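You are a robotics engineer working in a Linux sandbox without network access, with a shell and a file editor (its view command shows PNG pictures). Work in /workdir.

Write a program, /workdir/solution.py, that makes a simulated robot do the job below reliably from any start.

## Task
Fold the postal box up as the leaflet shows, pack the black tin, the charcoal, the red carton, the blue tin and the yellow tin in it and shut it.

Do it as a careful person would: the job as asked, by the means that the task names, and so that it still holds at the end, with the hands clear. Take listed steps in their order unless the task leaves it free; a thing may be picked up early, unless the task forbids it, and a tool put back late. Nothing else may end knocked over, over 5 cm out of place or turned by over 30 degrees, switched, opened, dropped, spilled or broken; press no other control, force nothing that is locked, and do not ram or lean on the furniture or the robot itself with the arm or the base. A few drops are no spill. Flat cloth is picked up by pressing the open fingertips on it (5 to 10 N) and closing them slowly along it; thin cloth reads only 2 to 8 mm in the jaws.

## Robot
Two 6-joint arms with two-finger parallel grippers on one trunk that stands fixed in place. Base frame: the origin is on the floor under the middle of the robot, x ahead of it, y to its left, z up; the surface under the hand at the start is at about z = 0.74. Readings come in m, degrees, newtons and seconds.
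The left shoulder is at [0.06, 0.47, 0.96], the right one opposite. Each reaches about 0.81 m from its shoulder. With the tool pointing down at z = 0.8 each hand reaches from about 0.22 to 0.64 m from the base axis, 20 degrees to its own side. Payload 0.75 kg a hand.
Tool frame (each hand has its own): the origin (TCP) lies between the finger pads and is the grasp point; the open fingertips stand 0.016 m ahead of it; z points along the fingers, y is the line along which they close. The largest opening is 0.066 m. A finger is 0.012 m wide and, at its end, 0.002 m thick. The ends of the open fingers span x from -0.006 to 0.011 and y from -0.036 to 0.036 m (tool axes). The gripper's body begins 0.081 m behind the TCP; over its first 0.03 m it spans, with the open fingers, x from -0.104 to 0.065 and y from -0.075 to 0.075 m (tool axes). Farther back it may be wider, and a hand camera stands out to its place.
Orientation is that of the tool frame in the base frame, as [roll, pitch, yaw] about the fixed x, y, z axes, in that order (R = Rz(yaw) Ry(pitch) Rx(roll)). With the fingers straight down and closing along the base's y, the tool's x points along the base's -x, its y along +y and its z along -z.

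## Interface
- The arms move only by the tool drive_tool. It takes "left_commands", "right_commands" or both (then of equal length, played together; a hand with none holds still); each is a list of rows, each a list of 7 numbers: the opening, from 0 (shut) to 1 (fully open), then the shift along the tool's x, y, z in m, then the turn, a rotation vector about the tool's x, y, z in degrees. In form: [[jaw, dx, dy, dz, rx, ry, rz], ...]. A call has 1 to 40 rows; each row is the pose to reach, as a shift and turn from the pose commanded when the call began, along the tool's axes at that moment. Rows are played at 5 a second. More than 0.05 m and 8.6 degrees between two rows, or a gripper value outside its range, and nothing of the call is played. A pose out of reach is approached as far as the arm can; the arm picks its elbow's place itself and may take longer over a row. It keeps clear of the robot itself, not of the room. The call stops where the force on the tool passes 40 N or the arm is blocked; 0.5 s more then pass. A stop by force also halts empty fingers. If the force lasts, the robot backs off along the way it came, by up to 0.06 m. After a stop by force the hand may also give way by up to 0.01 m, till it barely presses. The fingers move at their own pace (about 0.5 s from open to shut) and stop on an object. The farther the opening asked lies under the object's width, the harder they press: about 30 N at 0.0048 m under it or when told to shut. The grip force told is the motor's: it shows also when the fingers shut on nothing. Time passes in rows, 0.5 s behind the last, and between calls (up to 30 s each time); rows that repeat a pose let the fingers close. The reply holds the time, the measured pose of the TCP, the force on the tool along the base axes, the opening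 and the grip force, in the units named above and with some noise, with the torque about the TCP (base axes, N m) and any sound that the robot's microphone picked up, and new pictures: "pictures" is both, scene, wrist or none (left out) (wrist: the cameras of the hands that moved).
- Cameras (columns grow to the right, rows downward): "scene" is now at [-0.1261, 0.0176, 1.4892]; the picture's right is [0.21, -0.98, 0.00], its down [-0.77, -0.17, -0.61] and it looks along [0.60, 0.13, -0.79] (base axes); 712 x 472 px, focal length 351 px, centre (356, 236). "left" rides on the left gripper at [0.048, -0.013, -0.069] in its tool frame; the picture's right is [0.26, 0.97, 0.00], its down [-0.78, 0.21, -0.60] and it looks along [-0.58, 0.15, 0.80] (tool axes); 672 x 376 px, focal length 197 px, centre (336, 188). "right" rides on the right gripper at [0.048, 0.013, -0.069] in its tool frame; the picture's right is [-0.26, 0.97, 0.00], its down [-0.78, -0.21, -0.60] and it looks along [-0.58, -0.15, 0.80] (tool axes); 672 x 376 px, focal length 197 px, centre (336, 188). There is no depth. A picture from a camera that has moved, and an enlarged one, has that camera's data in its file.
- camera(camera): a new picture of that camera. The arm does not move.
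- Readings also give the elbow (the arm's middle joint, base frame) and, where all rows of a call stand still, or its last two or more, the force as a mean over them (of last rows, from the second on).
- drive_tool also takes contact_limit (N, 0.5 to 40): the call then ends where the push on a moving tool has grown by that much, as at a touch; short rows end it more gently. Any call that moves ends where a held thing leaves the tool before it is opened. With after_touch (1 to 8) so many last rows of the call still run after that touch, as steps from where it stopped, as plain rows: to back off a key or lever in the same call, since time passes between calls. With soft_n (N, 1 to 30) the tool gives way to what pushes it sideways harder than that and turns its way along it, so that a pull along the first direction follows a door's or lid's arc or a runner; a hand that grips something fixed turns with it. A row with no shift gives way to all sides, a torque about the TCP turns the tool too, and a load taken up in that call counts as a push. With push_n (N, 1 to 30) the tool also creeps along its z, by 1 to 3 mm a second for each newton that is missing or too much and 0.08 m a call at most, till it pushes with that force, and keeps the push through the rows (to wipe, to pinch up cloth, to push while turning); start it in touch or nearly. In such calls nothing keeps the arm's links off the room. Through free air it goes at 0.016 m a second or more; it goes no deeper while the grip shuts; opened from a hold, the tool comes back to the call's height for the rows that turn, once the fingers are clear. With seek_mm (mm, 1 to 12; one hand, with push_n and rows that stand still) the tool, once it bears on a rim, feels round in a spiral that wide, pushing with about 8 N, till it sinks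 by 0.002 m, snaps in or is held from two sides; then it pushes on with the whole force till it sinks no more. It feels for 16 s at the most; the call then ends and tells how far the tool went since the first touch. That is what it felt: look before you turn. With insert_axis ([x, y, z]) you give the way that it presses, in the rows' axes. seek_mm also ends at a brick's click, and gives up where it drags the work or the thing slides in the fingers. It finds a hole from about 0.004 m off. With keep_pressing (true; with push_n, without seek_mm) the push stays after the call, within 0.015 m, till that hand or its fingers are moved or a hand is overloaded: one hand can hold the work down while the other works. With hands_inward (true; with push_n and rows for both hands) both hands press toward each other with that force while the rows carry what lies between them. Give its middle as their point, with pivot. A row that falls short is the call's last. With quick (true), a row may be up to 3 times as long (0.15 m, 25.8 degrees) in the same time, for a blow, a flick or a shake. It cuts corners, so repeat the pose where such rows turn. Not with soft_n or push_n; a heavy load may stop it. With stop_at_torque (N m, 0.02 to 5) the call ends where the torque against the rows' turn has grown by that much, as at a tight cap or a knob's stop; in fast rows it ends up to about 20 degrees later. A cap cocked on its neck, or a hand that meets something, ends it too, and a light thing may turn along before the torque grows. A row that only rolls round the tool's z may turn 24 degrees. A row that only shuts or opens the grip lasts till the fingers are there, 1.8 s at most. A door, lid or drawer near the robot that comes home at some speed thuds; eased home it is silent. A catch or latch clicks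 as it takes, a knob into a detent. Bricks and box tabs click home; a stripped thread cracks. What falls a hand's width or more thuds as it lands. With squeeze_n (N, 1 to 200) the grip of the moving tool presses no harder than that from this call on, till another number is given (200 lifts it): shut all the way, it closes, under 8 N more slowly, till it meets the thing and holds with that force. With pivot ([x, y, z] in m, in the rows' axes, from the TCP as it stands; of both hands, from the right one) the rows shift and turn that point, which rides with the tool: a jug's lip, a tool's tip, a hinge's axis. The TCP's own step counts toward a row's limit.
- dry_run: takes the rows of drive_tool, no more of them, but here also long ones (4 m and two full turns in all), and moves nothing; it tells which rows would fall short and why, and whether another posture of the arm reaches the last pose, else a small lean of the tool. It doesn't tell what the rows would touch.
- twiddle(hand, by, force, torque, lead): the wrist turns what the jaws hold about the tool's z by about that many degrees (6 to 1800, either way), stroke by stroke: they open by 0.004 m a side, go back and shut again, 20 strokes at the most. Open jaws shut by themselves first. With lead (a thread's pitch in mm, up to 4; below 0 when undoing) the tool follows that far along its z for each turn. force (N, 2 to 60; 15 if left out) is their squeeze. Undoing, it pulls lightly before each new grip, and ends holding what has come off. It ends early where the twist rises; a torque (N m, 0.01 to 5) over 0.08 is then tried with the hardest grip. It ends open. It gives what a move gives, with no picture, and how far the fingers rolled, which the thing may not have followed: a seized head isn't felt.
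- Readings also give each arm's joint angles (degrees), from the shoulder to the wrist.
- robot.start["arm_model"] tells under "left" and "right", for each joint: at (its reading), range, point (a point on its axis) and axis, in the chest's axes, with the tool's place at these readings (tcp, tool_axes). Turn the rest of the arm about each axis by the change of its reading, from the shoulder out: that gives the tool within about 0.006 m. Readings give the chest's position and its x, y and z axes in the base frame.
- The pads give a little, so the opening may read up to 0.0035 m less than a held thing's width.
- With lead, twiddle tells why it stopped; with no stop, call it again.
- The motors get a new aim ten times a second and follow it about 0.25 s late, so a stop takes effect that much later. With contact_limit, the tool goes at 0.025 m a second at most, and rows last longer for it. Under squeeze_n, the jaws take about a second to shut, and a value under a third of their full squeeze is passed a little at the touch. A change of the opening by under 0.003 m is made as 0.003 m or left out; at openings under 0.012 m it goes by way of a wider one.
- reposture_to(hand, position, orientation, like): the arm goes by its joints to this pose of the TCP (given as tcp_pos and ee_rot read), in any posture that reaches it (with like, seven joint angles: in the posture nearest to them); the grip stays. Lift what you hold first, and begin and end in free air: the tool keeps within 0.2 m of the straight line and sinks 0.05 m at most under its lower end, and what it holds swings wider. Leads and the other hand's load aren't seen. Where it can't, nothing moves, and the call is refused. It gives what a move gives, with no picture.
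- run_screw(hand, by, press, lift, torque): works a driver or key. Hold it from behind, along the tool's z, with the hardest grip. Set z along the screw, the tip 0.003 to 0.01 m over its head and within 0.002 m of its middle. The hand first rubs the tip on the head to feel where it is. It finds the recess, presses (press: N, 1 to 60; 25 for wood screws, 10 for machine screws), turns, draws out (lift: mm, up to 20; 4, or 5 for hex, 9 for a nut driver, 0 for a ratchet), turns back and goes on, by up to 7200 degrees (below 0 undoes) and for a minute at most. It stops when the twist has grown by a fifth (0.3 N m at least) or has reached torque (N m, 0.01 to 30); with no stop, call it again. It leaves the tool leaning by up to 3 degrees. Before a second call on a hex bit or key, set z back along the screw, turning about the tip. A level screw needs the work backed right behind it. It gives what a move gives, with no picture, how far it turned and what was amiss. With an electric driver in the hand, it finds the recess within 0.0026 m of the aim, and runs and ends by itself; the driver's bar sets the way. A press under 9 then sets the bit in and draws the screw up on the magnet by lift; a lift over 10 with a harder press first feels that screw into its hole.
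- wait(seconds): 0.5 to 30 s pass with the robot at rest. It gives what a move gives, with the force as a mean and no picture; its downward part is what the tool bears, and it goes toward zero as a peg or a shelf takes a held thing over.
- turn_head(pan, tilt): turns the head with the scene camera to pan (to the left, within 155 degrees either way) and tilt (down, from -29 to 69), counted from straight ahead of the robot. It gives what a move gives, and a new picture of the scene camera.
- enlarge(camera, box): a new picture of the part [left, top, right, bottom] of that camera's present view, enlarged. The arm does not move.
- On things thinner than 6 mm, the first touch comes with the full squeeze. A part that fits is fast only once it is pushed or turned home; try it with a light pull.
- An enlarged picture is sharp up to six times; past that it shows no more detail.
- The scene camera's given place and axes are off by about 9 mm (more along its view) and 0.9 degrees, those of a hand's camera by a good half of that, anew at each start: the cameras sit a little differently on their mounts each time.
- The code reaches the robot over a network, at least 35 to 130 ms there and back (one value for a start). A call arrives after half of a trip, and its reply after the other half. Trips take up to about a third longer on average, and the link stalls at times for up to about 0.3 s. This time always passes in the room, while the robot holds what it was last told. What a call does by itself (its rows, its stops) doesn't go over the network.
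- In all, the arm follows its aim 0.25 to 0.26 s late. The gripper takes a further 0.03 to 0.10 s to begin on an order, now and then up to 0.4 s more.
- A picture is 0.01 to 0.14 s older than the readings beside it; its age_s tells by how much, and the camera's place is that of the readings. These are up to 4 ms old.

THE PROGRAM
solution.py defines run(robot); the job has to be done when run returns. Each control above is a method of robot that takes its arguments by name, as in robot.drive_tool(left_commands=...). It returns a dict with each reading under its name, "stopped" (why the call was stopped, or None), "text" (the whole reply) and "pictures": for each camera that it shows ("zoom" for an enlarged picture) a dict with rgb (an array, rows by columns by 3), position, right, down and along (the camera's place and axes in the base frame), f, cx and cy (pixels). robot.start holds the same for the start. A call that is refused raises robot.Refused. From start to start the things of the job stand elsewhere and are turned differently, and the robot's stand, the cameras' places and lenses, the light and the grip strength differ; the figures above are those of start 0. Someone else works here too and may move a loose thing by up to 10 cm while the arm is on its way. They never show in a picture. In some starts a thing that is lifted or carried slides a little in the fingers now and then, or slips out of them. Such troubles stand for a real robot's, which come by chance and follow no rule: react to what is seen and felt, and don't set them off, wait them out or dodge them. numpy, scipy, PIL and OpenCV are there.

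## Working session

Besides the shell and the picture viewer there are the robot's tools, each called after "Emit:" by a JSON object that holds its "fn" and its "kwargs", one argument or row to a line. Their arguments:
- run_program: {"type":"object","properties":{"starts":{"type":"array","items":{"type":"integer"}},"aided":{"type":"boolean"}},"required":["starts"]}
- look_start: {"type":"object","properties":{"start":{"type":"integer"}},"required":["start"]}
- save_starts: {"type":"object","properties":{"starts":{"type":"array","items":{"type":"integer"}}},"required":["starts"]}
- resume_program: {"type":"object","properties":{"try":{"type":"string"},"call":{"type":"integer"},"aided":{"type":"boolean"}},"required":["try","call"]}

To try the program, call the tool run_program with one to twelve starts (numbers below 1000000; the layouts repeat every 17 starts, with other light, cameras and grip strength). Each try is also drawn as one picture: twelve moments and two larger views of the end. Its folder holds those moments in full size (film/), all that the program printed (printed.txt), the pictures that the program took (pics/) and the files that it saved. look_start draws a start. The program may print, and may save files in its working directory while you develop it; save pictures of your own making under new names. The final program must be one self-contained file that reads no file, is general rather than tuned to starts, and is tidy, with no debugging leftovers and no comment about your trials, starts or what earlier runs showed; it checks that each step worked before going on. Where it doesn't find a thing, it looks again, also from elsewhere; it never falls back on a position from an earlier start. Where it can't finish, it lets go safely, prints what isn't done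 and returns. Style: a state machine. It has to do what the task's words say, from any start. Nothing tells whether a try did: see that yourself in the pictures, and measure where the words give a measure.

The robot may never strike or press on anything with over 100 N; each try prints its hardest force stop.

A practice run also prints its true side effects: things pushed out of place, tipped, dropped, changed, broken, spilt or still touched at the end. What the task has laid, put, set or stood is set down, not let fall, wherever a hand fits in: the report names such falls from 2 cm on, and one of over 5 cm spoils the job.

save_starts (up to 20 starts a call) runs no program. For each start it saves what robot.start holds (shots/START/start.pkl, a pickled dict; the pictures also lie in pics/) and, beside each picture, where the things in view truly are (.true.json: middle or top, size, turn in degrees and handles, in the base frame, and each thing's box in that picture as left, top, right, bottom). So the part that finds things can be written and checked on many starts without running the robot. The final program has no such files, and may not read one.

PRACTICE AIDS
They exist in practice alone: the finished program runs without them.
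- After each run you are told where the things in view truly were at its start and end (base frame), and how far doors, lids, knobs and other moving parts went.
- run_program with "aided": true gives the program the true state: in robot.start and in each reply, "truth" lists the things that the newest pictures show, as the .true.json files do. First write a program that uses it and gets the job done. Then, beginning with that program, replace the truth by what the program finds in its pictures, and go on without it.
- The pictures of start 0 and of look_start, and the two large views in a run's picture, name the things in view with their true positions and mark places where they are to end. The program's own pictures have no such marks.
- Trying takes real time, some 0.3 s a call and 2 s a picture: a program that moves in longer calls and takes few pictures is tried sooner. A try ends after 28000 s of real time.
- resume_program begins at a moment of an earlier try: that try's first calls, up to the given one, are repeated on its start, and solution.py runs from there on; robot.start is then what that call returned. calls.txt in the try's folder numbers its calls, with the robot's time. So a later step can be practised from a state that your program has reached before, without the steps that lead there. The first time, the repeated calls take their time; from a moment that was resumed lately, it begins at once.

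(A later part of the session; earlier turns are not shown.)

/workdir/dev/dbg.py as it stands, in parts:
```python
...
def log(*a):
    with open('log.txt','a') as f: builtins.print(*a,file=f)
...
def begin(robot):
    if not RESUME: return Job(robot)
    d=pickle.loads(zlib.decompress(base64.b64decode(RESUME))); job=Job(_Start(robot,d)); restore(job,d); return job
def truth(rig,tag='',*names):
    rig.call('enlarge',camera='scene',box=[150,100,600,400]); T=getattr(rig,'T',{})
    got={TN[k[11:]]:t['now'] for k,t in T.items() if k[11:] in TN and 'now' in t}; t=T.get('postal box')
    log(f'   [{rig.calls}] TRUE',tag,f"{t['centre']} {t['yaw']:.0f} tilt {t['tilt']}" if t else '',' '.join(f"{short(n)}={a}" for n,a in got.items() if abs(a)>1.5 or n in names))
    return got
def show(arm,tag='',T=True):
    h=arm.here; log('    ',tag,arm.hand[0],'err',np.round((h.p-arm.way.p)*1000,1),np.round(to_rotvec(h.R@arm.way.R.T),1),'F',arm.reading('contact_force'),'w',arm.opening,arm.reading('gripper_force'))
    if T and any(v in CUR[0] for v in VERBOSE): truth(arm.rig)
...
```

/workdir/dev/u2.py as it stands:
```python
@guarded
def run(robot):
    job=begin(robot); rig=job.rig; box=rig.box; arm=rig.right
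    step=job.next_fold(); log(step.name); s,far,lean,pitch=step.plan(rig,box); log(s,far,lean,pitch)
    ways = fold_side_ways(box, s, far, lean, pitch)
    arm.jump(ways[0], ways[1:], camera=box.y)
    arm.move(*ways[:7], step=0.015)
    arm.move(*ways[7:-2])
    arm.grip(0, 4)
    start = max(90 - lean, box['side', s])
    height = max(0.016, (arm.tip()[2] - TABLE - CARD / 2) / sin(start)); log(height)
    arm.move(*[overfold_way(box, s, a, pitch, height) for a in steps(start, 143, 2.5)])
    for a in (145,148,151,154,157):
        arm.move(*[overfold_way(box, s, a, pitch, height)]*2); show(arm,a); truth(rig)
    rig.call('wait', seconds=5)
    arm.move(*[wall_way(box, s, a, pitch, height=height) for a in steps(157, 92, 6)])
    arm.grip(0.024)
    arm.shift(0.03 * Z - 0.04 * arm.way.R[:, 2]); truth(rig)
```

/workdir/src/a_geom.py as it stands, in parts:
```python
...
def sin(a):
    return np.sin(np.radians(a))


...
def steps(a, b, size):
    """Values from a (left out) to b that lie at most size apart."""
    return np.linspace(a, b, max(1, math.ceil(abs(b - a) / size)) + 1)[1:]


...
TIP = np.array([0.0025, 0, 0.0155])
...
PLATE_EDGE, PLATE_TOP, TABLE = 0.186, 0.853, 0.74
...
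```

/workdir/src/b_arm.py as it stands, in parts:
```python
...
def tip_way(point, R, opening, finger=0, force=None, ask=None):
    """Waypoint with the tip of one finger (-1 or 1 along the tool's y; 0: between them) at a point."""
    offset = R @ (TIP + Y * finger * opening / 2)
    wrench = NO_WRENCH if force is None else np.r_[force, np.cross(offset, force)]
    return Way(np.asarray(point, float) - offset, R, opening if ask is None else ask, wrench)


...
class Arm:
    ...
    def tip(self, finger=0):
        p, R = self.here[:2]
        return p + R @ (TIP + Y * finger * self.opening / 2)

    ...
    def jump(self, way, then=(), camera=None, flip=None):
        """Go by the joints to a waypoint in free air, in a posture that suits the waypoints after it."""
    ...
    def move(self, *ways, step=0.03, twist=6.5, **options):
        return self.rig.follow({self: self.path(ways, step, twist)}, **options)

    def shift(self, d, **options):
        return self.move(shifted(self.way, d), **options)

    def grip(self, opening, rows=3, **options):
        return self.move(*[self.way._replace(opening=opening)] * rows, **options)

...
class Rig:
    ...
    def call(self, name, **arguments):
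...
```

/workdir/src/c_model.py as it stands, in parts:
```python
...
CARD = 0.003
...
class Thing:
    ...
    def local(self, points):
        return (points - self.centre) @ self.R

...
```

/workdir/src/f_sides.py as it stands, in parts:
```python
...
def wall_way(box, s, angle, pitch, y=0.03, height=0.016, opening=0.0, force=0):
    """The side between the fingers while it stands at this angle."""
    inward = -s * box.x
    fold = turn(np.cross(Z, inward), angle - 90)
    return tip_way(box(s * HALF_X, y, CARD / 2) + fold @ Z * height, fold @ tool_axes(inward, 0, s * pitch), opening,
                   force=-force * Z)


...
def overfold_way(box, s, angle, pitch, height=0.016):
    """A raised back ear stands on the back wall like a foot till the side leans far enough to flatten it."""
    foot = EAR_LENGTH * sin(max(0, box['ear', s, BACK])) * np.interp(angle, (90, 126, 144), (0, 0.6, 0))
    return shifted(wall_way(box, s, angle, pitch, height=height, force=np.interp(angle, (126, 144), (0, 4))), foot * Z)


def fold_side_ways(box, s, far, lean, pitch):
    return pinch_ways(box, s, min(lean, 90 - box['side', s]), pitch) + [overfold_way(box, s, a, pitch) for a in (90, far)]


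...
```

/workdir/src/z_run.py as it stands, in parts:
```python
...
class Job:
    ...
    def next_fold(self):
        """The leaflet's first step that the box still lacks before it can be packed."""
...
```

```bash
cd /workdir; cat src/z_run.py src/l_move.py; cat dev/dbg.py dev/full.py dev/mk.py
```

```text
# ------------------------------------------------------------------- the job

# A step of the leaflet: `plan` fits it to a place of the box, or fails; `act` carries the plan out. `place` is where
# it is best done, `outcomes` what it may leave behind, and `loose` the creases to be measured after it.
Step = namedtuple('Step', 'name plan act place outcomes loose')
SWEPT = {'front': 51, 'top': 51, 'inner': 7}
TUCKED = {'front': 90, 'top': 90, 'inner': 90}
TRIES = 5


def side_step(box, s):
    """Each of a side's steps wants a place that will do for the ones after it, while there is a hold to move it by."""
    side, ear, name = ('side', s), ('ear', s, BACK), 'near side' if s == NEAR else 'far side'
    place = Place(0.445, -0.175, 184) if s == NEAR else Place(0.375, -0.185, 165)

    def wrench(rig, box):
        plan_side(s, rig, box.but({side: 28}))
        plan_side(s, rig, box.but({side: 55}))
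        return plan_wrench(s, rig, box)

    def lift(rig, box):
        if box['side', -s] > 70:
            wrench(rig, box.but({ear: 28}))
        return plan_lift(s, rig, box)

    if box[side] > 42:
        return Step(f'fold the {name} up', partial(plan_side, s), fold_side, place, [{side: 84, ear: 2}],
                    {side: (30, 110), ear: (-5, 60)})
    if box[side] > 18:
        return Step(f'raise the {name}', partial(plan_side, s), fold_side, place, [{side: 55}],
                    {side: (18, 80), ear: (-5, 60)})
    if box[ear] > 15:
        return Step(f'bend the {name}', wrench, wrench_side, place, [{side: 29}], {side: (0, 40), ear: (0, 60)})
    return Step(f'lift the back ear of the {name}', lift, lift_ear, place, [{ear: 28}], {ear: (0, 60)})


def ear_step(s, t):
    name = f'fold in the {"near" if s == NEAR else "far"} {"back" if t == BACK else "front"} ear'
    return Step(name, partial(plan_ear, s, t), fold_ear, Place(0.372, -0.195, 180), [{('ear', s, t): 84}],
                {('ear', s, t): (-5, 110)})


def wing_step(s):
    return Step(f'fold in the {"near" if s == NEAR else "far"} wing', partial(plan_wing, s), twist,
                Place(0.395, -0.125, 180) if s == NEAR else Place(0.38, -0.12, 162), [{('wing', s): 91}],
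                {'back': (20, 90), ('wing', s): (0, 110)})


SWEEP_STEP = Step('fold the front wall up', plan_sweep, sweep_front, Place(0.39, -0.16, 180), [SWEPT],
                  {'front': (0, 75), 'top': (0, 75)})
TUCK_STEP = Step('fold the inner wall down', plan_tuck, tuck_front, Place(0.39, -0.105, 178),
                 [TUCKED, {'front': 55, 'top': 55, 'inner': 55}], {})
SEAT_STEP = Step('press the tabs home', plan_seat, seat_front, Place(0.39, -0.12, 180), [{}], {})
RAISE_STEP = Step('fold the back wall up', plan_raise, raise_lid, Place(0.395, -0.125, 180), [{'back': 44, 'lid': 10}],
                  {'back': (0, 90), 'lid': (0, 40)})
FLAP_STEP = Step('fold the flap in', plan_flap, twist, Place(0.39, -0.12, 172), [{'flap': 65}],
                 {'back': (20, 90), 'flap': (0, 110)})
SHUT_STEP = Step('shut the lid', plan_shut, shut_lid, Place(0.385, -0.1, 182), [{'back': 89, 'lid': 91, 'flap': 87}],
                 {'back': (35, 92), 'lid': (0, 96)})
PACKING_PLACE = Place(0.355, -0.04, 186, margin=0.002, overhang=0.024)


class Job:
    """The state machine. Each state is a method that returns the next one; a Setback leads to `recover`."""

    def __init__(self, robot):
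        self.rig = Rig(robot)
        self.sight = Sight(self.rig)
        self.tries, self.seatings = Counter(), 0
        self.step, self.guesses, self.loose = None, [], {}
        self.fallback = 'find_box'

    def run(self, state='find_box'):
        while state:
            try:
                state = getattr(self, state)()
            except Setback as setback:
                print(f'setback: {setback}')
                self.tries['setbacks'] += 1
                state = 'give_up' if state == 'recover' and self.tries['setbacks'] > 40 else 'recover'

    def attempt(self, what, most=TRIES):
        """Count a try; false once there have been too many."""
        self.tries[what] += 1
        return self.tries[what] <= most

    def park(self):
        self.rig.right.park()
        self.rig.left.park()

    def next_fold(self):
        """The leaflet's first step that the box still lacks before it can be packed."""
        rig, box = self.rig, self.rig.box
        flat = [s for s in (NEAR, FAR) if box['side', s] < 70]
        if flat:
            begun = [s for s in flat if box['side', s] > 18 or box['ear', s, BACK] > 15]
            ready = [s for s in flat if self.plan_for(side_step(box, s))]
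            return side_step(box, (begun or ready or flat)[0])
        if box['front'] < 30:
            for s, t in itertools.product((NEAR, FAR), (BACK, FRONT)):
                if box['ear', s, t] < 65:
                    return ear_step(s, t)
            return SWEEP_STEP
        if box['inner'] < 80:
            return TUCK_STEP
        if self.seatings == 0:
            return SEAT_STEP
        if box['back'] < 28:
            return RAISE_STEP
        for s in (NEAR, FAR):
            if box['wing', s] < 75:
                return wing_step(s)
        if box['flap'] < 45:
            return FLAP_STEP
        return SEAT_STEP if self.seatings == 1 else None

    def plan_for(self, step):
        with suppress(Setback):
            if overhang(self.rig, self.rig.box) < step.place.overhang + 0.008:
                return step.plan(self.rig, self.rig.box)

    def unpacked(self):
        return [name for name, good in self.rig.goods.items() if not in_place(self.rig.box, good)]

    def is_shut(self):
        return self.rig.box['back'] + self.rig.box['lid'] > 172

    # The states.

    def find_box(self):
        if not self.attempt('find the box'):
            return 'give_up'
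        self.park()
        self.sight.find_blank()
        self.sight.map_table()
        return 'measure_arms'

    def measure_arms(self):
        self.sight.calibrate(self.rig.right, 14)
        self.sight.survey([self.rig.box], {})
        self.sight.calibrate(self.rig.left, 12)
        self.sight.survey([self.rig.box], {})
        self.sight.map_table()
        self.fallback, self.guesses = 'look', [self.rig.box]
        return 'decide'

    def look(self):
        if not self.attempt(('look', self.step and self.step.name), 4 * TRIES):
            return 'give_up'
        self.park()
        self.guesses, self.loose = [self.sight.survey(self.guesses, self.loose)], {}
        return 'decide'

    def decide(self):
        if self.is_shut():
            return None
        self.step = self.next_fold()
        if self.step is None:
            return 'check_goods'
        return 'fold'

    def fold(self):
        step, box = self.step, self.rig.box
        plan = self.plan_for(step)
        if plan is None:
            return 'move_box'
        if not self.attempt(step.name):
            return 'give_up'
        self.guesses, self.loose = [box, *map(box.but, step.outcomes)], step.loose
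        step.act(self.rig, *plan)
        self.guesses = self.guesses[1:] + self.guesses[:1]
        self.seatings += step is SEAT_STEP
        return 'look'

    def move_box(self):
        if not self.attempt(('move', self.step.name), 3):
            return 'give_up'
        rig = self.rig
        goal, move, *how = choose_place(rig, self.step.place, self.step.plan)
        self.guesses = [goal, rig.box]
        move(rig, goal, *how)
        rig.goods = {name: carried(good, rig.box, goal) for name, good in rig.goods.items()}
        return 'look'

    def check_goods(self):
        """Find the goods afresh, and go on with the first that is not in its place."""
        for good in list(self.rig.goods.values()):
            self.sight.find_good(good)
        names = self.unpacked()
        if not names:
            self.step = SHUT_STEP
            return 'fold'
        self.step = Step(f'pack the {names[0]}', None, pack_good, PACKING_PLACE, [], {})
        takes = ways_to_take(self.rig, self.rig.goods[names[0]])
        self.step = self.step._replace(plan=partial(plan_good, takes))
        return 'move_box' if self.attempt('bring the box to the goods', 1) else 'pack'

    def pack(self):
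        plan = self.plan_for(self.step)
        if plan is None:
            return 'move_box'
        if not self.attempt(self.step.name, 2 * TRIES):
            return 'give_up'
        hover_over(self.rig, *plan)
        good = plan[0].good
        seen = self.sight.read_good(self.sight.view_round(good.centre, 0.08), good, 0.1)
        if (seen is None or np.linalg.norm(seen.centre - good.centre) > 0.004) and self.attempt(('see', good.name), 1):
            raise Setback(f'the {good.name} is not where it was')
        pack_good(self.rig, *plan)
        self.rig.goods[good.name] = plan[1].good
        return 'look'

    def recover(self):
        self.rig.back_out()
        return self.fallback

    def give_up(self):
        for arm in (self.rig.right, self.rig.left):
            with suppress(Setback):
                arm.park()
        print(f'not done: could not {self.step.name if self.step else "find the box and measure the arms"}, '
              'nor do what comes after it')


def run(robot):
    Job(robot).run()


# ------------------------------------------------------------ moving the box
# Each fold is within the arms' reach only at some places, so the right hand slides the box there first.

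PLACES = np.array(list(itertools.product(np.arange(0.33, 0.5, 0.0125), np.arange(-0.3, 0, 0.008), range(150, 211, 6))))

# Where a step is best done; how near the box may come to other things there, and how far it may overhang the table.
Place = namedtuple('Place', 'x y yaw margin overhang', defaults=[0.008, 0.004])


def overhang(rig, box):
    return rig.table.edge - box.place('floor', PANELS['floor'].outline)[:, 0].min()


def slide(box, goal):
    """The box at small steps on its way to another place."""
    change = {'x': goal['x'] - box['x'], 'y': goal['y'] - box['y'], 'yaw': wrap(goal['yaw'] - box['yaw'])}
    size = max(math.hypot(change['x'], change['y']) / 0.01, abs(change['yaw']) / 3, 1)
    return [box.but({name: box[name] + t * d for name, d in change.items()}) for t in steps(0, 1, 1 / size)]


def drag_way(box, y, force=0):
    return tip_way(box(0, y, CARD), tool_axes(box.y), 0, force=-force * Z)


def carry_by_side(rig, goal, *grasp):
    arm, box = rig.right, rig.box
    take_side(arm, box, *grasp, [hold_way(goal, *grasp)])
    arm.move(*[hold_way(b, *grasp) for b in slide(box, goal)])
    leave_side(arm)


def carry_by_ear(rig, goal, s, pitch):
    arm, box = rig.right, rig.box
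    ways = [wrench_way(b, s, pitch, box['side', s]) for b in slide(box, goal)]
    take_ear(arm, box, s, pitch, ways[-1:])
    arm.move(*ways)
    leave_ear(arm)


def drag(rig, goal, y):
    """Slide the blank, without turning it, under the tips of the shut fingers."""
    arm, box = rig.right, rig.box
    anchor(arm, [shifted(drag_way(box, y), h * Z) for h in (0.07, 0.009)] + [drag_way(box, y, 9)], None)
    arm.move(*[shifted(arm.way, b.centre - box.centre) for b in slide(box, goal)])
    lift_anchor(arm)


def plan_move(rig, box, goal):
    """The way to move the box, and its arguments: by a standing side, by a raised ear, or by the floor."""
    ends = box, goal
    for s, y, pitch in itertools.product((NEAR, FAR), (0.03, -0.03), (0, 15, 30)):
        if box['side', s] > 70 and rig.right.can([hold_way(b, s, y, pitch, rise=h) for b in ends for h in (0, 0.065)]):
            return carry_by_side, s, y, pitch
    for s, pitch in itertools.product((NEAR, FAR), WRENCH_PITCHES):
        if (box['side', s] < 42 and box['ear', s, BACK] > 15
                and rig.right.can([way for b in ends for way in wrench_ways(b, s, pitch)[:2]])):
            return carry_by_ear, s, pitch
    for y in (0.04, 0.0) if abs(wrap(goal['yaw'] - box['yaw'])) < 0.1 and box['front'] < 30 else ():
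        if rig.right.can([shifted(drag_way(b, y, 9), h * Z) for b in ends for h in (0, 0.07)]):
            return drag, y
    raise Setback('the box offers no hold')


def choose_place(rig, liked, plan):
    """The free place nearest to the liked one at which a plan can be made, and how to get the box there."""
    box = rig.box
    outline = box.local(np.vstack([box.place(name, rim[0][::2]) for name, rim in RIMS.items()]))

    def room(b):
        return min(rig.gap(b.place('floor', outline)) - liked.margin, liked.overhang - overhang(rig, b))

    def works(b):
        with suppress(Setback):
            return plan(rig, b)

    turnable = any(box['side', s] > 70 or box['side', s] < 42 and box['ear', s, BACK] > 15 for s in (NEAR, FAR))
    places = PLACES if turnable else np.unique(PLACES * (1, 1, 0) + (0, 0, box['yaw'] % 360), axis=0)
    places = places[np.argsort(np.linalg.norm((places - liked[:3]) / (0.01, 0.015, 4), axis=1))]
    least, fallback, tried = min(-0.004, room(box) - 0.002), None, 0
    for goal in (box.but(dict(zip(('x', 'y', 'yaw'), place))) for place in places):
        if room(goal) < 0:
            continue
        tried += 1
        if tried > (60 if fallback else 1200):
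            break
        if works(goal) and min(map(room, slide(box, goal))) >= least:
            with suppress(Setback):
                move = goal, *plan_move(rig, box, goal)
                fallback = fallback or move
                if all(works(goal.but({'x': goal['x'] + dx, 'y': goal['y'] + dy}))
                       for dx, dy in ((0.005, -0.004), (-0.005, 0.004), (0.004, 0.005), (-0.004, -0.005))):
                    return move
    if fallback is None:
        raise Setback('there is no room for the next fold')
    return fallback
import pickle,base64,zlib,time,builtins
np.set_printoptions(precision=4, suppress=True, linewidth=200)
ANG={}; VERBOSE=set(); CUR=['']
_log=[]
def log(*a):
    with open('log.txt','a') as f: builtins.print(*a,file=f)
def print(*a): log(*a)
def say(*a): log(*a); builtins.print(*a)
def short(n):
    return n if isinstance(n,str) else n[0]+('N' if n[1]>0 else 'F')+('' if len(n)<3 else 'b' if n[2]>0 else 'f')
TN={'front wall':'front','wall top':'top','inner wall':'inner','back wall':'back','lid':'lid','lid flap':'flap'}
for _s,_w in ((1,'right'),(-1,'left')):
    TN.update({f'{_w} side':('side',_s),f'{_w} front ear':('ear',_s,-1),f'{_w} back ear':('ear',_s,1),f'{_w} lid wing':('wing',_s)})
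def _note(self,name,reply):
    self.calls=getattr(self,'calls',0)+1
    for l in reply['text'].split('\n'):
        if l and not l.startswith(('clock','left_','right_','chest','head pan','left joints allow','right joints allow','stops so far','taken')) and 'of its own' not in l: log(f'   [{self.calls}] TEXT',l[:200])
    if 'truth' in reply and reply.get('pictures'):
        T=reply['truth']; T=T['things'] if isinstance(T,dict) else T; self.T={t['name']:t for t in T}
Rig.note=_note
def told(rig,tag,est=None):
    out=[]; T=getattr(rig,'T',{})
    if 'postal box' in T:
        t=T['postal box']; out.append(f"true {t['centre'][:2]} {t['yaw']:.0f}"+(f" TILT {t['tilt']} z {t['centre'][2]}" if t['tilt'] else ''))
    if est is not None: out.append(f"est {est.centre[:2].round(3)} {wrap(est['yaw']):.1f}")
    now={TN[n[11:]]:t['now'] for n,t in T.items() if n[11:] in TN and 'now' in t}
    for n in PANELS:
        changed=n in now and abs(now[n]-ANG.get(n,0))>0.9; e=est[n] if est is not None else None
        if changed: ANG[n]=now[n]
        if changed or (e is not None and abs(e-ANG.get(('e',n),0))>1.5): out.append(f"{short(n)}={now.get(n,'')}"+(f"/{e:.0f}" if e is not None else '')); ANG['e',n]=e if e is not None else ANG.get(('e',n),0)
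    log(f"[{rig.calls}] {tag} t={rig.readings['clock']}",', '.join(out))
_survey=Sight.survey
def survey(self,*a):
    b=_survey(self,*a); told(self.rig,'  survey',b); return b
Sight.survey=survey
_find_good=Sight.find_good
def find_good(self,good):
    g=_find_good(self,good); rig=self.rig; t=getattr(rig,'T',{}).get(g.name)
    log(f"   {g.name} {'in box '+str((rig.box.local(g.centre)*1000).round()) if rig.box.holds(g) else g.centre.round(3)} yaw {wrap(g['yaw']-rig.box['yaw']*rig.box.holds(g)):.0f}",
        '' if t is None else f"err {((g.centre-t['centre'])*1000).round(1)} {(g['yaw']-t['yaw']+45)%90-45:.0f} tilt {t['tilt']}")
    return g
Sight.find_good=find_good
def plain(v):
    if isinstance(v,(Box,Good)): return ('@'+type(v).__name__,v.values)
    if isinstance(v,Way): return ('@Way',tuple(v))
    if isinstance(v,Table): return ('@Table',v.__dict__)
    if isinstance(v,Step): return None
    if isinstance(v,Counter): return ('@Counter',dict(v))
    if type(v) is dict: return {k:plain(x) for k,x in v.items()}
    if type(v) is list: return [plain(x) for x in v]
    return v
def rich(v):
    if type(v) is tuple and len(v)==2 and isinstance(v[0],str) and v[0][0]=='@':
        if v[0]=='@Table': t=Table.__new__(Table); t.__dict__.update(v[1]); t.height=np.where(t.height<0.05,Table.LOW,t.height); return t
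        return Way(*v[1]) if v[0]=='@Way' else {'@Box':Box,'@Good':Good,'@Counter':Counter}[v[0]](v[1])
    if type(v) is dict: return {k:rich(x) for k,x in v.items()}
    if type(v) is list: return [rich(x) for x in v]
    return v
def _plain(o,skip): return {k:plain(v) for k,v in o.__dict__.items() if k not in skip}
def checkpoint(job,tag):
    rig=job.rig; w=job.sight.whole
    d=dict(job=_plain(job,('rig','sight')),rig=_plain(rig,('robot','left','right','readings','T','trail')),left=_plain(rig.left,('rig',)),right=_plain(rig.right,('rig',)),
           readings={k:v for k,v in rig.readings.items() if k not in('pictures','truth','text')},pose=job.sight.pose,grey=job.sight.grey,whole=None if w is None else (w.eye,w.R,w.f,w.middle,w.rgb.shape),ANG=ANG)
    pickle.dump(d,open(f'ck_{rig.calls:04d}_{tag}.pkl','wb'))
def restore(job,d):
    rig=job.rig
    for o,k in ((job,'job'),(rig,'rig'),(rig.left,'left'),(rig.right,'right')): o.__dict__.update(rich(d[k]))
    rig.readings=d['readings']; job.sight.pose=d['pose']; job.sight.grey=d['grey']; ANG.update(d['ANG'])
    w=job.sight.whole=View.__new__(View); w.eye,w.R,w.f,w.middle,shape=d['whole']; w.rgb=np.zeros(shape,np.float32)
class _Start:
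    def __init__(s,robot,d): s.r=robot; s.start=d['readings']
    def __getattr__(s,k): return getattr(s.r,k)
def begin(robot):
    if not RESUME: return Job(robot)
    d=pickle.loads(zlib.decompress(base64.b64decode(RESUME))); job=Job(_Start(robot,d)); restore(job,d); return job
def truth(rig,tag='',*names):
    rig.call('enlarge',camera='scene',box=[150,100,600,400]); T=getattr(rig,'T',{})
    got={TN[k[11:]]:t['now'] for k,t in T.items() if k[11:] in TN and 'now' in t}; t=T.get('postal box')
    log(f'   [{rig.calls}] TRUE',tag,f"{t['centre']} {t['yaw']:.0f} tilt {t['tilt']}" if t else '',' '.join(f"{short(n)}={a}" for n,a in got.items() if abs(a)>1.5 or n in names))
    return got
def show(arm,tag='',T=True):
    h=arm.here; log('    ',tag,arm.hand[0],'err',np.round((h.p-arm.way.p)*1000,1),np.round(to_rotvec(h.R@arm.way.R.T),1),'F',arm.reading('contact_force'),'w',arm.opening,arm.reading('gripper_force'))
    if T and any(v in CUR[0] for v in VERBOSE): truth(arm.rig)
class Halt(Exception): pass
def watched(job,stop=None,most=99):
    """log each state, checkpoint before each decision; stop before the step whose name holds `stop`"""
    job.bad=[]
    def wrapped(name):
        fn=getattr(Job,name)
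        def state(self):
            step=self.step.name if self.step and name in ('fold','move_box','pack') else ''
            if step: CUR[0]=step if name!='move_box' else 'move'
            if stop and stop in step: raise Halt(step)
            if name=='decide': checkpoint(self,'decide')
            t0=time.process_time()
            if step or name in ('recover','give_up'): log(f'[{getattr(self.rig,"calls",0)}] == {name} {step}')
            try: return fn(self)
            except Setback as e:
                import traceback
                BAD.append(f'{name} {step}: {str(e)[:70]}'); log('   SETBACK',e,[f'{f.name}:{f.lineno}' for f in traceback.extract_tb(e.__traceback__)[-4:]])
                if len(BAD)>most: raise Halt('too many setbacks')
                raise
            finally:
                if time.process_time()-t0>6: log(f'   cpu {time.process_time()-t0:.0f}s in {name}')
        return state
    for name in STATES: setattr(job,name,partial(wrapped(name),job))
    return job
BAD=[]; STATES='find_box measure_arms look decide fold move_box check_goods pack recover give_up'.split()
def drive(robot,stop=None,most=99,first=None):
    import traceback
    job=watched(begin(robot),stop,most); d=job.__dict__
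    global _plain
    old=_plain
    _plain=lambda o,skip: old(o,(*skip,*STATES,'bad'))
    try: job.run(first or ('decide' if RESUME else 'find_box'))
    except Halt as e: say('halted',e)
    except Exception as e: say('FAILED',repr(e)[:300],[f'{f.name}:{f.lineno}' for f in traceback.extract_tb(e.__traceback__)[-6:]])
    say(f"calls {job.rig.calls} t={job.rig.readings['clock']:.0f} last: {job.step and job.step.name}; again:",{k:v for k,v in job.tries.items() if v>1 and k[0]!='look'})
    for b in BAD[:8]: builtins.print('  ',b)
    return job
def guarded(fn):
    def run(robot):
        import traceback
        try: fn(robot)
        except Exception as e:
            say('FAILED',repr(e)[:300],[f'{f.name}:{f.lineno}' for f in traceback.extract_tb(e.__traceback__)[-5:]])
    return run
def run(robot): drive(robot,most=6)
#!/usr/bin/env python3
"""mk.py final | mk.py main.py [try checkpoint-substring [index]]: build solution.py"""
import sys,glob,base64,zlib,py_compile,re
src=''.join(open(f).read() for f in sorted(glob.glob('/workdir/src/*.py')))
if sys.argv[1]=='final':
    out=''.join(l for l in src.splitlines(True) if not l.lstrip().startswith('show(') and '# dev' not in l)
else:
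    blob=''
    if len(sys.argv)>2:
        f=sorted(glob.glob(f'/workdir/runs/{sys.argv[2]}*/ck_*{sys.argv[3]}*.pkl'))[int(sys.argv[4]) if len(sys.argv)>4 else -1]
        blob=base64.b64encode(zlib.compress(open(f,'rb').read())).decode(); print('resume',f.split('/')[-2],'call',int(f.split('ck_')[1][:4]),f.split('/')[-1])
    out=src+'\n'+open('/workdir/dev/dbg.py').read()+f'RESUME={blob!r}\n'+open('/workdir/'+sys.argv[1]).read()
open('/workdir/solution.py','w').write(out)
py_compile.compile('/workdir/solution.py',doraise=True)
```

```bash
cd /workdir; python3 dev/mk.py dev/u2.py 077_start34 0136; ls runs | tail -8; cat dev/lg.sh
```

```text
resume 077_start34 call 136 ck_0136_decide.pkl
074_start14
075_start14
076_start14
077_start34
077_start35
077_start38
077_start42
078_start34
#!/bin/bash
d=$(ls -d /workdir/runs/${1:-}* | tail -1); echo $d
sed -E 's/ (earNb|earFb|earNf|earFf|sideN|sideF)=8[0-9.]+//g; s/ +/ /g' $d/log.txt | cut -c1-${2:-170}
```

Emit:
{"fn": "resume_program", "kwargs": {
  "try": "077_start34",
  "call": 136,
  "aided": true
}}

```text
start 34: the program ran to its end; ended at 189 s after 10 calls; force stops 1, the hardest at 40 N; side effects: post box left side is still touched; post box is still touched; picture: runs/079_start34/film.png
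truly, at the start (base frame, m): postal box middle [0.397, -0.122, 0.741], turned 153.0 degrees; black tin middle [0.518, 0.158, 0.758], turned -79.0 degrees; postal box inside top [0.397, -0.123, 0.743], turned 153.0 degrees; charcoal middle [0.443, 0.153, 0.758], turned -87.0 degrees; red carton middle [0.378, 0.149, 0.757], turned -93.0 degrees; blue tin middle [0.311, 0.18, 0.758], turned -86.0 degrees; yellow tin middle [0.286, 0.108, 0.758], turned -86.0 degrees; postal box right side middle [0.289, -0.068, 0.741], turned to 0.0 degrees (shut 90.0, open 0.0); order board middle [0.398, 0.15, 0.744], turned -86.0 degrees; picture ledge middle [0.455, 0.272, 0.748], turned 0.0 degrees; postal box right back ear middle [0.243, -0.162, 0.741], turned to 0.0 degrees (shut 90.0, open 0.0); postal box right front ear middle [0.338, 0.028, 0.741], turned to -0.0 degrees (shut 90.0, open 0.0); top rail middle [0.3, 0.35, 0.746], turned -90.0 degrees; easel upright middle [0.456, 0.363, 0.749], turned -90.0 degrees; postal box back wall middle [0.35, -0.216, 0.741], turned to -0.0 degrees (shut 90.0, open 0.0); postal box front wall middle [0.445, -0.027, 0.741], turned to -0.0 degrees (shut 90.0, open 0.0)
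truly, at the end (base frame, m): postal box middle [0.397, -0.112, 0.75], turned 153.0 degrees; black tin middle [0.518, 0.164, 0.758], turned -79.0 degrees; postal box inside top [0.396, -0.114, 0.752], turned 153.0 degrees; charcoal middle [0.443, 0.159, 0.758], turned -87.0 degrees; red carton middle [0.378, 0.155, 0.757], turned -93.0 degrees; blue tin middle [0.311, 0.186, 0.758], turned -86.0 degrees; yellow tin middle [0.286, 0.115, 0.758], turned -86.0 degrees; postal box left side middle [0.465, -0.147, 0.774], turned to 138.4 degrees (shut 90.0, open 0.0); postal box left back ear middle [0.421, -0.242, 0.777], turned to -9.6 degrees (shut 90.0, open 0.0); postal box back wall middle [0.349, -0.207, 0.751], turned to 1.5 degrees (shut 90.0, open 0.0); postal box left front ear middle [0.516, -0.052, 0.777], turned to -8.4 degrees (shut 90.0, open 0.0); postal box front wall middle [0.444, -0.018, 0.751], turned to 0.7 degrees (shut 90.0, open 0.0); postal box wall top middle [0.456, 0.007, 0.751], turned to -0.2 degrees (shut 90.0, open 0.0); postal box left lid wing middle [0.401, -0.349, 0.764], turned to 0.1 degrees (shut 90.0, open 0.0); postal box lid middle [0.304, -0.297, 0.754], turned to -0.1 degrees (shut 90.0, open 0.0); postal box right side middle [0.289, -0.058, 0.741], turned to 5.3 degrees (shut 90.0, open 0.0)
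truly, parts that move: postal box right side turns from 90 (shut) to 0 (open) degrees: 0 at the start, 0 to 5.4 on the way, 5.3 at the end; postal box right back ear turns from 90 (shut) to 0 (open) degrees: 0 at the start, 0 to 0.1 on the way, 0.1 at the end; postal box right front ear turns from 90 (shut) to 0 (open) degrees: -0 at the start, -0 to -0 on the way, -0 at the end; postal box back wall turns from 90 (shut) to 0 (open) degrees: -0 at the start, -0.6 to 1.5 on the way, 1.5 at the end; postal box front wall turns from 90 (shut) to 0 (open) degrees: -0 at the start, -0 to 0.7 on the way, 0.7 at the end; postal box lid flap turns from 90 (shut) to 0 (open) degrees: 0 at the start, 0 to 0 on the way, -0 at the end; postal box left lid wing turns from 90 (shut) to 0 (open) degrees: 0 at the start, 0 to 0.1 on the way, 0.1 at the end; postal box lid turns from 90 (shut) to 0 (open) degrees: -0 at the start, -0.1 to 0.7 on the way, -0.1 at the end
FAILED Setback('stopped in row 2 (right hand): the force on the tool passed its limit at 40 N (the readings are from after the stop); the commanded pose is now the measured one') ['run:2465', 'run:2483', 'move:395', 'follow:501']
```

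```bash
cd /workdir; bash dev/lg.sh 079 220; ls runs/079_start34/film
```

```text
/workdir/runs/079_start34
fold the far side up
-1 145 25 0
0.016
 145 r err [-1.8 -2.9 -0.4] [ 0.5 0.6 -0.7] F [-4.2, -9.8, 13.3] w 0.0024 33.1
 [143] TRUE [0.393, -0.118, 0.742] 152 tilt 0 sideF=138.4 earFb=-8.3 earFf=-7.8
 148 r err [0.7 1.7 9.8] [ 0.3 0.5 -0.1] F [-8.0, -13.5, 26.9] w 0.0024 33.4
 [145] TRUE [0.396, -0.115, 0.747] 153 tilt 3 sideF=138.5 earFb=-9.5 earFf=-8.4 sideN=3.5
 [146] TEXT stopped in row 2 (right hand): the force on the tool passed its limit at 40 N (the readings are from after the stop); the commanded pose is now the measured one
FAILED Setback('stopped in row 2 (right hand): the force on the tool passed its limit at 40 N (the readings are from after the stop); the commanded pose is now the measured one') ['run:2465', 'run:2483', 'move:395', 'fol
00_0s.png
01_16s.png
02_26s.png
03_42s.png
04_53s.png
05_69s.png
06_81s.png
07_97s.png
08_109s.png
09_138s.png
10_163s.png
11_189s.png
```

```bash
cd /workdir; cut -c1-230 runs/078_start34/log.txt; for r in 077_start34 077_start35 077_start38 077_start42 070_start14; do echo == $r; grep -E "survey|== fold" runs/$r/log.txt | grep -E "side[NF]=|ear" | sed -E 's/true \[[^]]*\] -?[0-9]+, est \[[^]]*\] -?[0-9.]+,//' | cut -c1-150 | head -32 | grep -v "== fold" | tail -14; done
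```

```text
(-1, 0.03, 15) 52.68052235137332 54.530152493210885 0.0
   [314] TRUE start [0.4, -0.103, 0.742] 180 tilt 0 
     (66, 56, 3, 2) tip1 [ 17.7 -79.6  75.6] l err [-2.7 -0.3 -3. ] [0.5 0.7 0.2] F [-5.9, 12.3, 0.4] w 0.0333 0.1
   [322] TRUE  [0.402, -0.104, 0.741] 180 tilt 0 sideF=78.5 inner=1.5 top=61.7 earFb=83.3 front=65.8 earNf=84.7 earFf=83.1 sideN=82.2
     (78, 66, 6, 5) tip1 [ 17.3 -59.   67.5] l err [-2.3  0.6 -2.6] [0.2 0.3 0. ] F [-2.7, 9.3, 5.6] w 0.0551 0.7
   [324] TRUE  [0.402, -0.104, 0.741] 180 tilt 0 sideF=78.7 inner=4.8 top=72.3 earFb=83.3 front=75.7 earNf=86.7 earFf=90.9 sideN=81.7
     (88, 80, 10, 8) tip1 [ 17.3 -41.6  58.1] l err [-2.2 -3.1  4.2] [-0.8 -0.1 -0.1] F [-3.2, 6.2, 14.5] w 0.0639 1.9
   [326] TRUE  [0.402, -0.104, 0.741] 180 tilt 0 top=68.6 sideF=82.2 inner=10.5 front=91.3 earNf=106.3 earFb=83.3 earFf=112.9 sideN=84.0
     (90, 90, 13, 11) tip1 [ 16.9 -40.4  54.2] l err [-1.9 -2.3 10.3] [-0.6 -0.2 -0.1] F [-10.6, 17.0, 22.9] w 0.0605 0.1
   [328] TRUE  [0.402, -0.104, 0.741] 180 tilt 0 top=64.6 sideF=83.7 inner=21.6 front=91.8 earNf=106.7 earFb=83.3 earFf=114.3 sideN=84.5
     (90, 92, 24, 12) tip1 [ 16.9 -41.1  52.1] l err [-1.9 -3.2 15.3] [-1.2 -0.2  0.1] F [-10.2, 9.8, 23.6] w 0.0452 2.0
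   [330] TRUE  [0.402, -0.104, 0.741] 180 tilt 0 top=66.6 sideF=85.2 inner=23.4 front=91.2 earNf=103.1 earFb=83.3 earFf=114.5 sideN=85.4
     (90, 90, 38, 9) tip1 [ 16.1 -42.4  51.1] l err [-1.3 -4.1 19.9] [-1.1 -0.3  0.1] F [-15.8, 19.0, 26.2] w 0.0381 13.2
   [332] TRUE  [0.403, -0.104, 0.741] 180 tilt 0 top=66.8 sideF=86.0 inner=25.3 front=91.0 earNf=100.6 earFb=83.3 earFf=114.5 sideN=85.6
     (90, 86, 54, 6) tip1 [ 15.6 -43.2  49.9] l err [-0.8 -6.5 23.1] [-1.9 -0.7  0.2] F [-13.1, 21.7, 22.6] w 0.0357 25.4
   [334] TRUE  [0.403, -0.105, 0.741] -180 tilt 0 top=63.9 sideF=86.5 inner=31.0 front=91.1 earNf=101.2 earFb=83.3 earFf=114.4 sideN=85.6
     (90, 80, 70, 4) tip1 [ 15.4 -45.6  48.2] l err [-0.7 -7.8 24.4] [-2.  -1.1  0.2] F [-13.5, 21.2, 22.9] w 0.0326 32.2
   [336] TRUE  [0.404, -0.105, 0.741] -180 tilt 0 top=42.4 sideF=86.6 inner=60.5 front=91.3 earNf=105.5 earFb=83.3 earFf=111.6 sideN=85.4
     (90, 74, 88, 2) tip1 [ 15.  -47.2  47.7] l err [ -0.4 -10.1  26.6] [-2.4 -1.1  0.2] F [-11.1, 17.4, 19.3] w 0.0309 27.9
   [338] TRUE  [0.404, -0.106, 0.741] -180 tilt 0 top=35.8 sideF=86.8 inner=70.0 front=91.2 earNf=104.2 earFb=83.3 earFf=109.9 sideN=85.3
     (90, 70, 104, 0) tip1 [ 13.8 -55.   49.8] l err [  0.7 -10.2  30.1] [-2.6 -1.5  0.4] F [-1.3, -4.8, 13.1] w 0.0218 31.3
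   [340] TRUE  [0.404, -0.106, 0.741] -180 tilt 0 top=27.8 sideF=86.8 inner=80.8 front=91.2 earNf=102.5 earFb=83.3 earFf=107.4 sideN=85.2
== 077_start34
[136]   survey t=169.8  sideF=/53
[147]   survey t=201.3  sideF=/84, earFb=/2
[169]   survey t=243.7  earNb=/32
[179]   survey t=265.8  sideN=/37
[192]   survey t=297.0  sideN=/58
[203]   survey t=328.7  sideN=/86, earNb=/-0
[222]   survey t=368.1  earNb=/84
[241]   survey t=408.4  earNf=/83, sideF=/82
[269]   survey t=460.2  sideF=/79, earFb=/87
[288]   survey t=499.1  earFf=/85
[313]   survey t=552.8  top=/55, earFb=/85
[359]   survey t=644.1  front=/54, sideF=/77
[382]   survey t=689.7  earFb=/84
[424]   survey t=775.2  sideN=/88
== 077_start35
[170]   survey t=242.3  earFb=/32
[180]   survey t=264.3  sideF=/31
[191]   survey t=292.2  sideF=/54
[202]   survey t=322.9  sideF=/81, earFb=/-0
[230]   survey t=374.7  earNb=/84, sideF=/79
[249]   survey t=412.9  earNf=/89
[268]   survey t=449.2  earFb=/86
[277]   survey t=461.9  sideF=/76
[296]   survey t=499.2  sideF=/79, earFf=/90
[305]   survey t=512.7  sideF=/77, earFb=/84
[321]   survey t=550.9  front=/53, top=/46, sideF=/79
[407]   survey t=725.3  sideN=/87
[495]   survey t=905.6  sideF=/76
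[518]   survey t=951.5  sideN=/85, earNb=/82, sideF=/74, earFf=/91
== 077_start38
[121]   survey t=129.6  sideN=/37
[132]   survey t=157.7  sideN=/58
[143]   survey t=188.9  sideN=/83, earNb=/-0
[165]   survey t=230.2  earFb=/30
[175]   survey t=251.6  sideF=/30
[186]   survey t=280.4  sideF=/54
[197]   survey t=311.0  sideF=/81, earFb=/-1
[216]   survey t=350.5  earNb=/84
[235]   survey t=388.6  earNf=/88
[254]   survey t=425.2  earFb=/86
[273]   survey t=463.2  earFf=/91
[289]   survey t=500.2  front=/53, top=/37, inner=/7, earNb=/82
[403]   survey t=716.0  top=/55, inner=/55, sideF=/79
[476]   survey t=866.7  sideF=/77
== 077_start42
[170]   survey t=255.7  earFb=/32
[180]   survey t=277.8  sideF=/31
[193]   survey t=310.2  sideF=/52
[204]   survey t=341.8  sideF=/83, earFb=/-0
[223]   survey t=381.8  earNb=/83
[242]   survey t=421.2  earNf=/91, sideF=/82
[261]   survey t=459.3  sideN=/88, earFb=/86
[280]   survey t=498.2  earFf=/84
[296]   survey t=535.8  front=/53, top=/52, earFb=/84
[330]   survey t=596.4  front=/91, top=/90, inner=/90, earNb=/82, sideF=/84
[335]   survey t=607.9  sideF=/85
[433]   survey t=810.7  earNb=/80, sideF=/87
[509]   survey t=902.1  earFb=/86
[566]   survey t=987.6  back=/90, lid=/90, flap=/87, sideF=/85
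== 070_start14
[118]   survey t=134.3  sideN=/37, earNb=/30
[129]   survey t=163.4  sideN=/59, earNb=/31
[140]   survey t=196.1  sideN=/84, earNb=/-3
[162]   survey t=237.1  sideN=/86, earFb=/34
[172]   survey t=259.0  sideF=/31
[185]   survey t=289.1  sideF=/55
[196]   survey t=320.3  sideF=/86, earFb=/-4
[205]   survey t=336.6  sideF=/84
[224]   survey t=374.2  earNb=/84, sideF=/82
[261]   survey t=441.8  earNf=/81, sideF=/80
[280]   survey t=478.7  earFb=/86
[299]   survey t=516.5  earNf=/83, earFf=/85
[315]   survey t=554.4  front=/52, top=/49, sideN=/87
[324]   survey t=569.9  sideF=/82
```

```bash
cd /workdir
cat > dev/u3.py <<'E'
def press_way(box,s,angle,pitch,force,opening=0.0,height=0.031):
    way=wall_way(box,s,angle,pitch,height=height)
    return tip_way(way.p+way.R@TIP, wall_way(box,s,min(angle,143),pitch).R, 0.0, force=-force*Z, ask=opening)
@guarded
def run(robot):
    job=begin(robot); rig=job.rig; box=rig.box; arm=rig.right
    step=job.next_fold(); log(step.name); s,far,lean,pitch=step.plan(rig,box); log(s,far,lean,pitch)
    ways = fold_side_ways(box, s, far, lean, pitch)
    arm.jump(ways[0], ways[1:], camera=box.y)
    arm.move(*ways[:7], step=0.015)
    arm.move(*ways[7:-2])
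    arm.grip(0, 4)
    start = max(90 - lean, box['side', s])
    height = max(0.016, (arm.tip()[2] - TABLE - CARD / 2) / sin(start)); log(height)
    arm.move(*[overfold_way(box, s, a, pitch, height) for a in steps(start, 143, 2.5)]); truth(rig,'143')
    arm.move(*[wall_way(box, s, a, pitch, height=height) for a in steps(143, 84, 6)])
    arm.grip(0.02); truth(rig,'open')
    arm.move(*[wall_way(box,s,84,pitch,height=0.031,opening=0.02)]*3); arm.grip(0,4); show(arm,'regrip'); truth(rig)
    arm.move(*[press_way(box,s,a,pitch,0) for a in steps(84,130,5)]); show(arm,130); truth(rig)
    for a,f,w in ((143,4,0),(147,8,0),(150,11,0.005),(153,14,0.006),(156,16,0.007)):
        arm.move(*[press_way(box,s,a,pitch,f,w)]*3); show(arm,f'{a} {(box.local(arm.tip())*1000).round(1)}'); truth(rig)
    rig.call('wait', seconds=4); show(arm,'held'); truth(rig)
    arm.move(*[press_way(box,s,a,pitch,f,w) for a,f,w in ((150,8,0.005),(143,3,0),(138,0,0))])
    arm.move(*[press_way(box,s,a,pitch,0) for a in steps(138, 92, 6)])
    arm.grip(0.024)
    arm.shift(0.03 * Z - 0.04 * arm.way.R[:, 2]); truth(rig); rig.call('wait', seconds=30); truth(rig); rig.call('wait', seconds=30); truth(rig)
E
python3 dev/mk.py dev/u3.py 077_start34 0136
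```

```text
resume 077_start34 call 136 ck_0136_decide.pkl
```

Emit:
{"fn": "resume_program", "kwargs": {
  "try": "077_start34",
  "call": 136,
  "aided": true
}}

```text
start 34: the program ran to its end; ended at 275 s after 35 calls; force stops 0; side effects: none; picture: runs/080_start34/film.png
truly, at the start (base frame, m): postal box middle [0.397, -0.122, 0.741], turned 153.0 degrees; black tin middle [0.518, 0.158, 0.758], turned -79.0 degrees; postal box inside top [0.397, -0.123, 0.743], turned 153.0 degrees; charcoal middle [0.443, 0.153, 0.758], turned -87.0 degrees; red carton middle [0.378, 0.149, 0.757], turned -93.0 degrees; blue tin middle [0.311, 0.18, 0.758], turned -86.0 degrees; yellow tin middle [0.286, 0.108, 0.758], turned -86.0 degrees; postal box right side middle [0.289, -0.068, 0.741], turned to 0.0 degrees (shut 90.0, open 0.0); order board middle [0.398, 0.15, 0.744], turned -86.0 degrees; picture ledge middle [0.455, 0.272, 0.748], turned 0.0 degrees; postal box right back ear middle [0.243, -0.162, 0.741], turned to 0.0 degrees (shut 90.0, open 0.0); postal box right front ear middle [0.338, 0.028, 0.741], turned to -0.0 degrees (shut 90.0, open 0.0); top rail middle [0.3, 0.35, 0.746], turned -90.0 degrees; easel upright middle [0.456, 0.363, 0.749], turned -90.0 degrees; postal box back wall middle [0.35, -0.216, 0.741], turned to -0.0 degrees (shut 90.0, open 0.0); postal box front wall middle [0.445, -0.027, 0.741], turned to -0.0 degrees (shut 90.0, open 0.0)
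truly, at the end (base frame, m): postal box middle [0.395, -0.121, 0.742], turned 154.0 degrees; black tin middle [0.518, 0.159, 0.758], turned -79.0 degrees; postal box inside top [0.394, -0.123, 0.743], turned 154.0 degrees; charcoal middle [0.443, 0.154, 0.758], turned -87.0 degrees; red carton middle [0.378, 0.149, 0.757], turned -93.0 degrees; blue tin middle [0.311, 0.181, 0.758], turned -86.0 degrees; yellow tin middle [0.286, 0.109, 0.758], turned -86.0 degrees; postal box left side middle [0.483, -0.163, 0.766], turned to 88.5 degrees (shut 90.0, open 0.0); postal box left back ear middle [0.439, -0.259, 0.766], turned to -5.8 degrees (shut 90.0, open 0.0); postal box left front ear middle [0.535, -0.07, 0.765], turned to -13.7 degrees (shut 90.0, open 0.0); postal box back wall middle [0.349, -0.216, 0.742], turned to -0.2 degrees (shut 90.0, open 0.0); postal box front wall middle [0.441, -0.026, 0.742], turned to 0.5 degrees (shut 90.0, open 0.0); ledge peg middle [0.284, 0.49, 0.747], turned -90.0 degrees; postal box wall top middle [0.453, -0.001, 0.742], turned to 0.2 degrees (shut 90.0, open 0.0); postal box left lid wing middle [0.404, -0.358, 0.742], turned to 0.0 degrees (shut 90.0, open 0.0); wing nut middle [0.285, 0.542, 0.749], turned -90.0 degrees
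truly, parts that move: postal box right side turns from 90 (shut) to 0 (open) degrees: 0 at the start, 0 to 1.3 on the way, 1.2 at the end; postal box right back ear turns from 90 (shut) to 0 (open) degrees: 0 at the start, 0 to 0 on the way, 0 at the end; postal box right front ear turns from 90 (shut) to 0 (open) degrees: -0 at the start, -0 to -0 on the way, -0 at the end; postal box back wall turns from 90 (shut) to 0 (open) degrees: -0 at the start, -1.2 to 0.3 on the way, -0.2 at the end; postal box front wall turns from 90 (shut) to 0 (open) degrees: -0 at the start, -0 to 0.9 on the way, 0.5 at the end; postal box left side turns from 90 (shut) to 0 (open) degrees: 54.8 at the start, 54.8 to 149.3 on the way, 88.5 at the end; postal box left back ear turns from 90 (shut) to 0 (open) degrees: 27.9 at the start, -33 to 27.9 on the way, -5.8 at the end; postal box left front ear turns from 90 (shut) to 0 (open) degrees: 0.2 at the start, -31.5 to 0.2 on the way, -13.7 at the end
```

```bash
cd /workdir; cut -c1-200 runs/080*/log.txt
```

```text
fold the far side up
-1 145 25 0
0.016
   [142] TRUE 143 [0.394, -0.119, 0.741] 152 tilt 0 sideF=138.1 earFb=-1.9 earFf=-3.3
   [145] TRUE open [0.396, -0.12, 0.742] 154 tilt 0 sideF=72.1 earFb=7.9
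     regrip r err [0.8 0.3 0.2] [ 0.  -0.1  0.2] F [7.7, 4.9, -0.6] w 0.0017 32.8
   [148] TRUE  [0.398, -0.12, 0.742] 154 tilt 0 sideF=83.4 earFb=7.9
     130 r err [-0.2  0.1  0.5] [ 0.4  0.1 -0.2] F [2.2, 1.3, 3.3] w 0.0017 32.7
   [150] TRUE  [0.397, -0.12, 0.742] 153 tilt 0 sideF=129.1 earFb=2.2
     143 [-72.6  30.1  21.1] r err [ 0.7 -0.4  0.9] [ 0.2 -0.1 -0.5] F [-1.9, -6.4, 11.7] w 0.002 33.3
   [152] TRUE  [0.398, -0.12, 0.741] 153 tilt 0 sideF=140.0 earFb=-5.8 earFf=-6.1
     147 [-71.2  29.6  19.3] r err [0.8 0.  0.9] [ 0.5 -0.2 -0.3] F [1.3, 3.6, 17.3] w 0.0017 33.3
   [154] TRUE  [0.398, -0.12, 0.741] 153 tilt 0 sideF=143.0 earFb=-14.2 earFf=-13.1
     150 [-71.   31.3  15.3] r err [ 0.7 -1.7 -1.7] [ 0.1  0.1 -0.5] F [0.7, -4.7, 13.8] w 0.0075 6.1
   [156] TRUE  [0.398, -0.12, 0.741] 153 tilt 0 sideF=144.2 earFb=-18.9 earFf=-16.8
     153 [-70.1  32.   14.3] r err [ 0.3 -2.3 -1.2] [-0.   0.4 -0.6] F [5.2, 0.6, 14.2] w 0.0078 6.4
   [158] TRUE  [0.397, -0.12, 0.741] 153 tilt 0 sideF=145.7 earFb=-22.3 earFf=-20.4
     156 [-68.8  32.6  13.7] r err [-0.4 -2.5 -0.3] [ 0.5  0.3 -0.9] F [7.3, 4.2, 17.5] w 0.0082 7.7
   [160] TRUE  [0.397, -0.121, 0.741] 153 tilt 0 sideF=147.1 earFb=-25.8 earFf=-24.1
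     held r err [-1.5 -2.7 -1.6] [ 0.3  0.3 -0.8] F [5.8, 3.1, 17.3] w 0.0082 7.6
   [162] TRUE  [0.396, -0.121, 0.741] 153 tilt 0 sideF=149.3 earFb=-33.0 earFf=-31.5
   [167] TRUE  [0.395, -0.121, 0.742] 154 tilt 0 sideF=88.5 earFb=-5.8 earFf=-13.7
   [169] TRUE  [0.395, -0.121, 0.742] 154 tilt 0 sideF=88.5 earFb=-5.8 earFf=-13.7
   [171] TRUE  [0.395, -0.121, 0.742] 154 tilt 0 sideF=88.5 earFb=-5.8 earFf=-13.7
```

```bash
cd /workdir
cat > dev/u4.py <<'E'
@guarded
def run(robot):
    job=begin(robot); rig=job.rig; box=rig.box; arm=rig.right
    step=job.next_fold(); log(step.name); s,far,lean,pitch=step.plan(rig,box); log(s,far,lean,pitch)
    ways = fold_side_ways(box, s, far, lean, pitch)
    arm.jump(ways[0], ways[1:], camera=box.y)
    arm.move(*ways[:7], step=0.015)
    arm.move(*ways[7:-2])
    arm.grip(0, 4)
    start = max(90 - lean, box['side', s])
    height = max(0.016, (arm.tip()[2] - TABLE - CARD / 2) / sin(start)); log(height)
    arm.move(*[overfold_way(box, s, a, pitch, height) for a in steps(start, 144, 2.5)]); rig.call('wait', seconds=7); truth(rig,'144')
    at=[144]
    def to(a,hold=0):
        arm.move(*[wall_way(box, s, b, pitch, height=height) for b in steps(at[0], a, 6)]); at[0]=a
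        if hold: rig.call('wait', seconds=hold)
        return truth(rig,f'at {a}')
    def free(a):
        arm.move(*[wall_way(box, s, b, pitch, height=height) for b in steps(at[0], a, 6)]); at[0]=a
        arm.grip(0.024); truth(rig,'   FREE'); arm.grip(0,4)
    free(84)
    for a in (76,70,62):
        to(a,3); free(80)
    for a in (95,105,115):
        to(a,6); free(86)
    arm.grip(0.024)
    arm.shift(0.03 * Z - 0.04 * arm.way.R[:, 2]); truth(rig)
E
python3 dev/mk.py dev/u4.py 077_start34 0136
```

```text
resume 077_start34 call 136 ck_0136_decide.pkl
```

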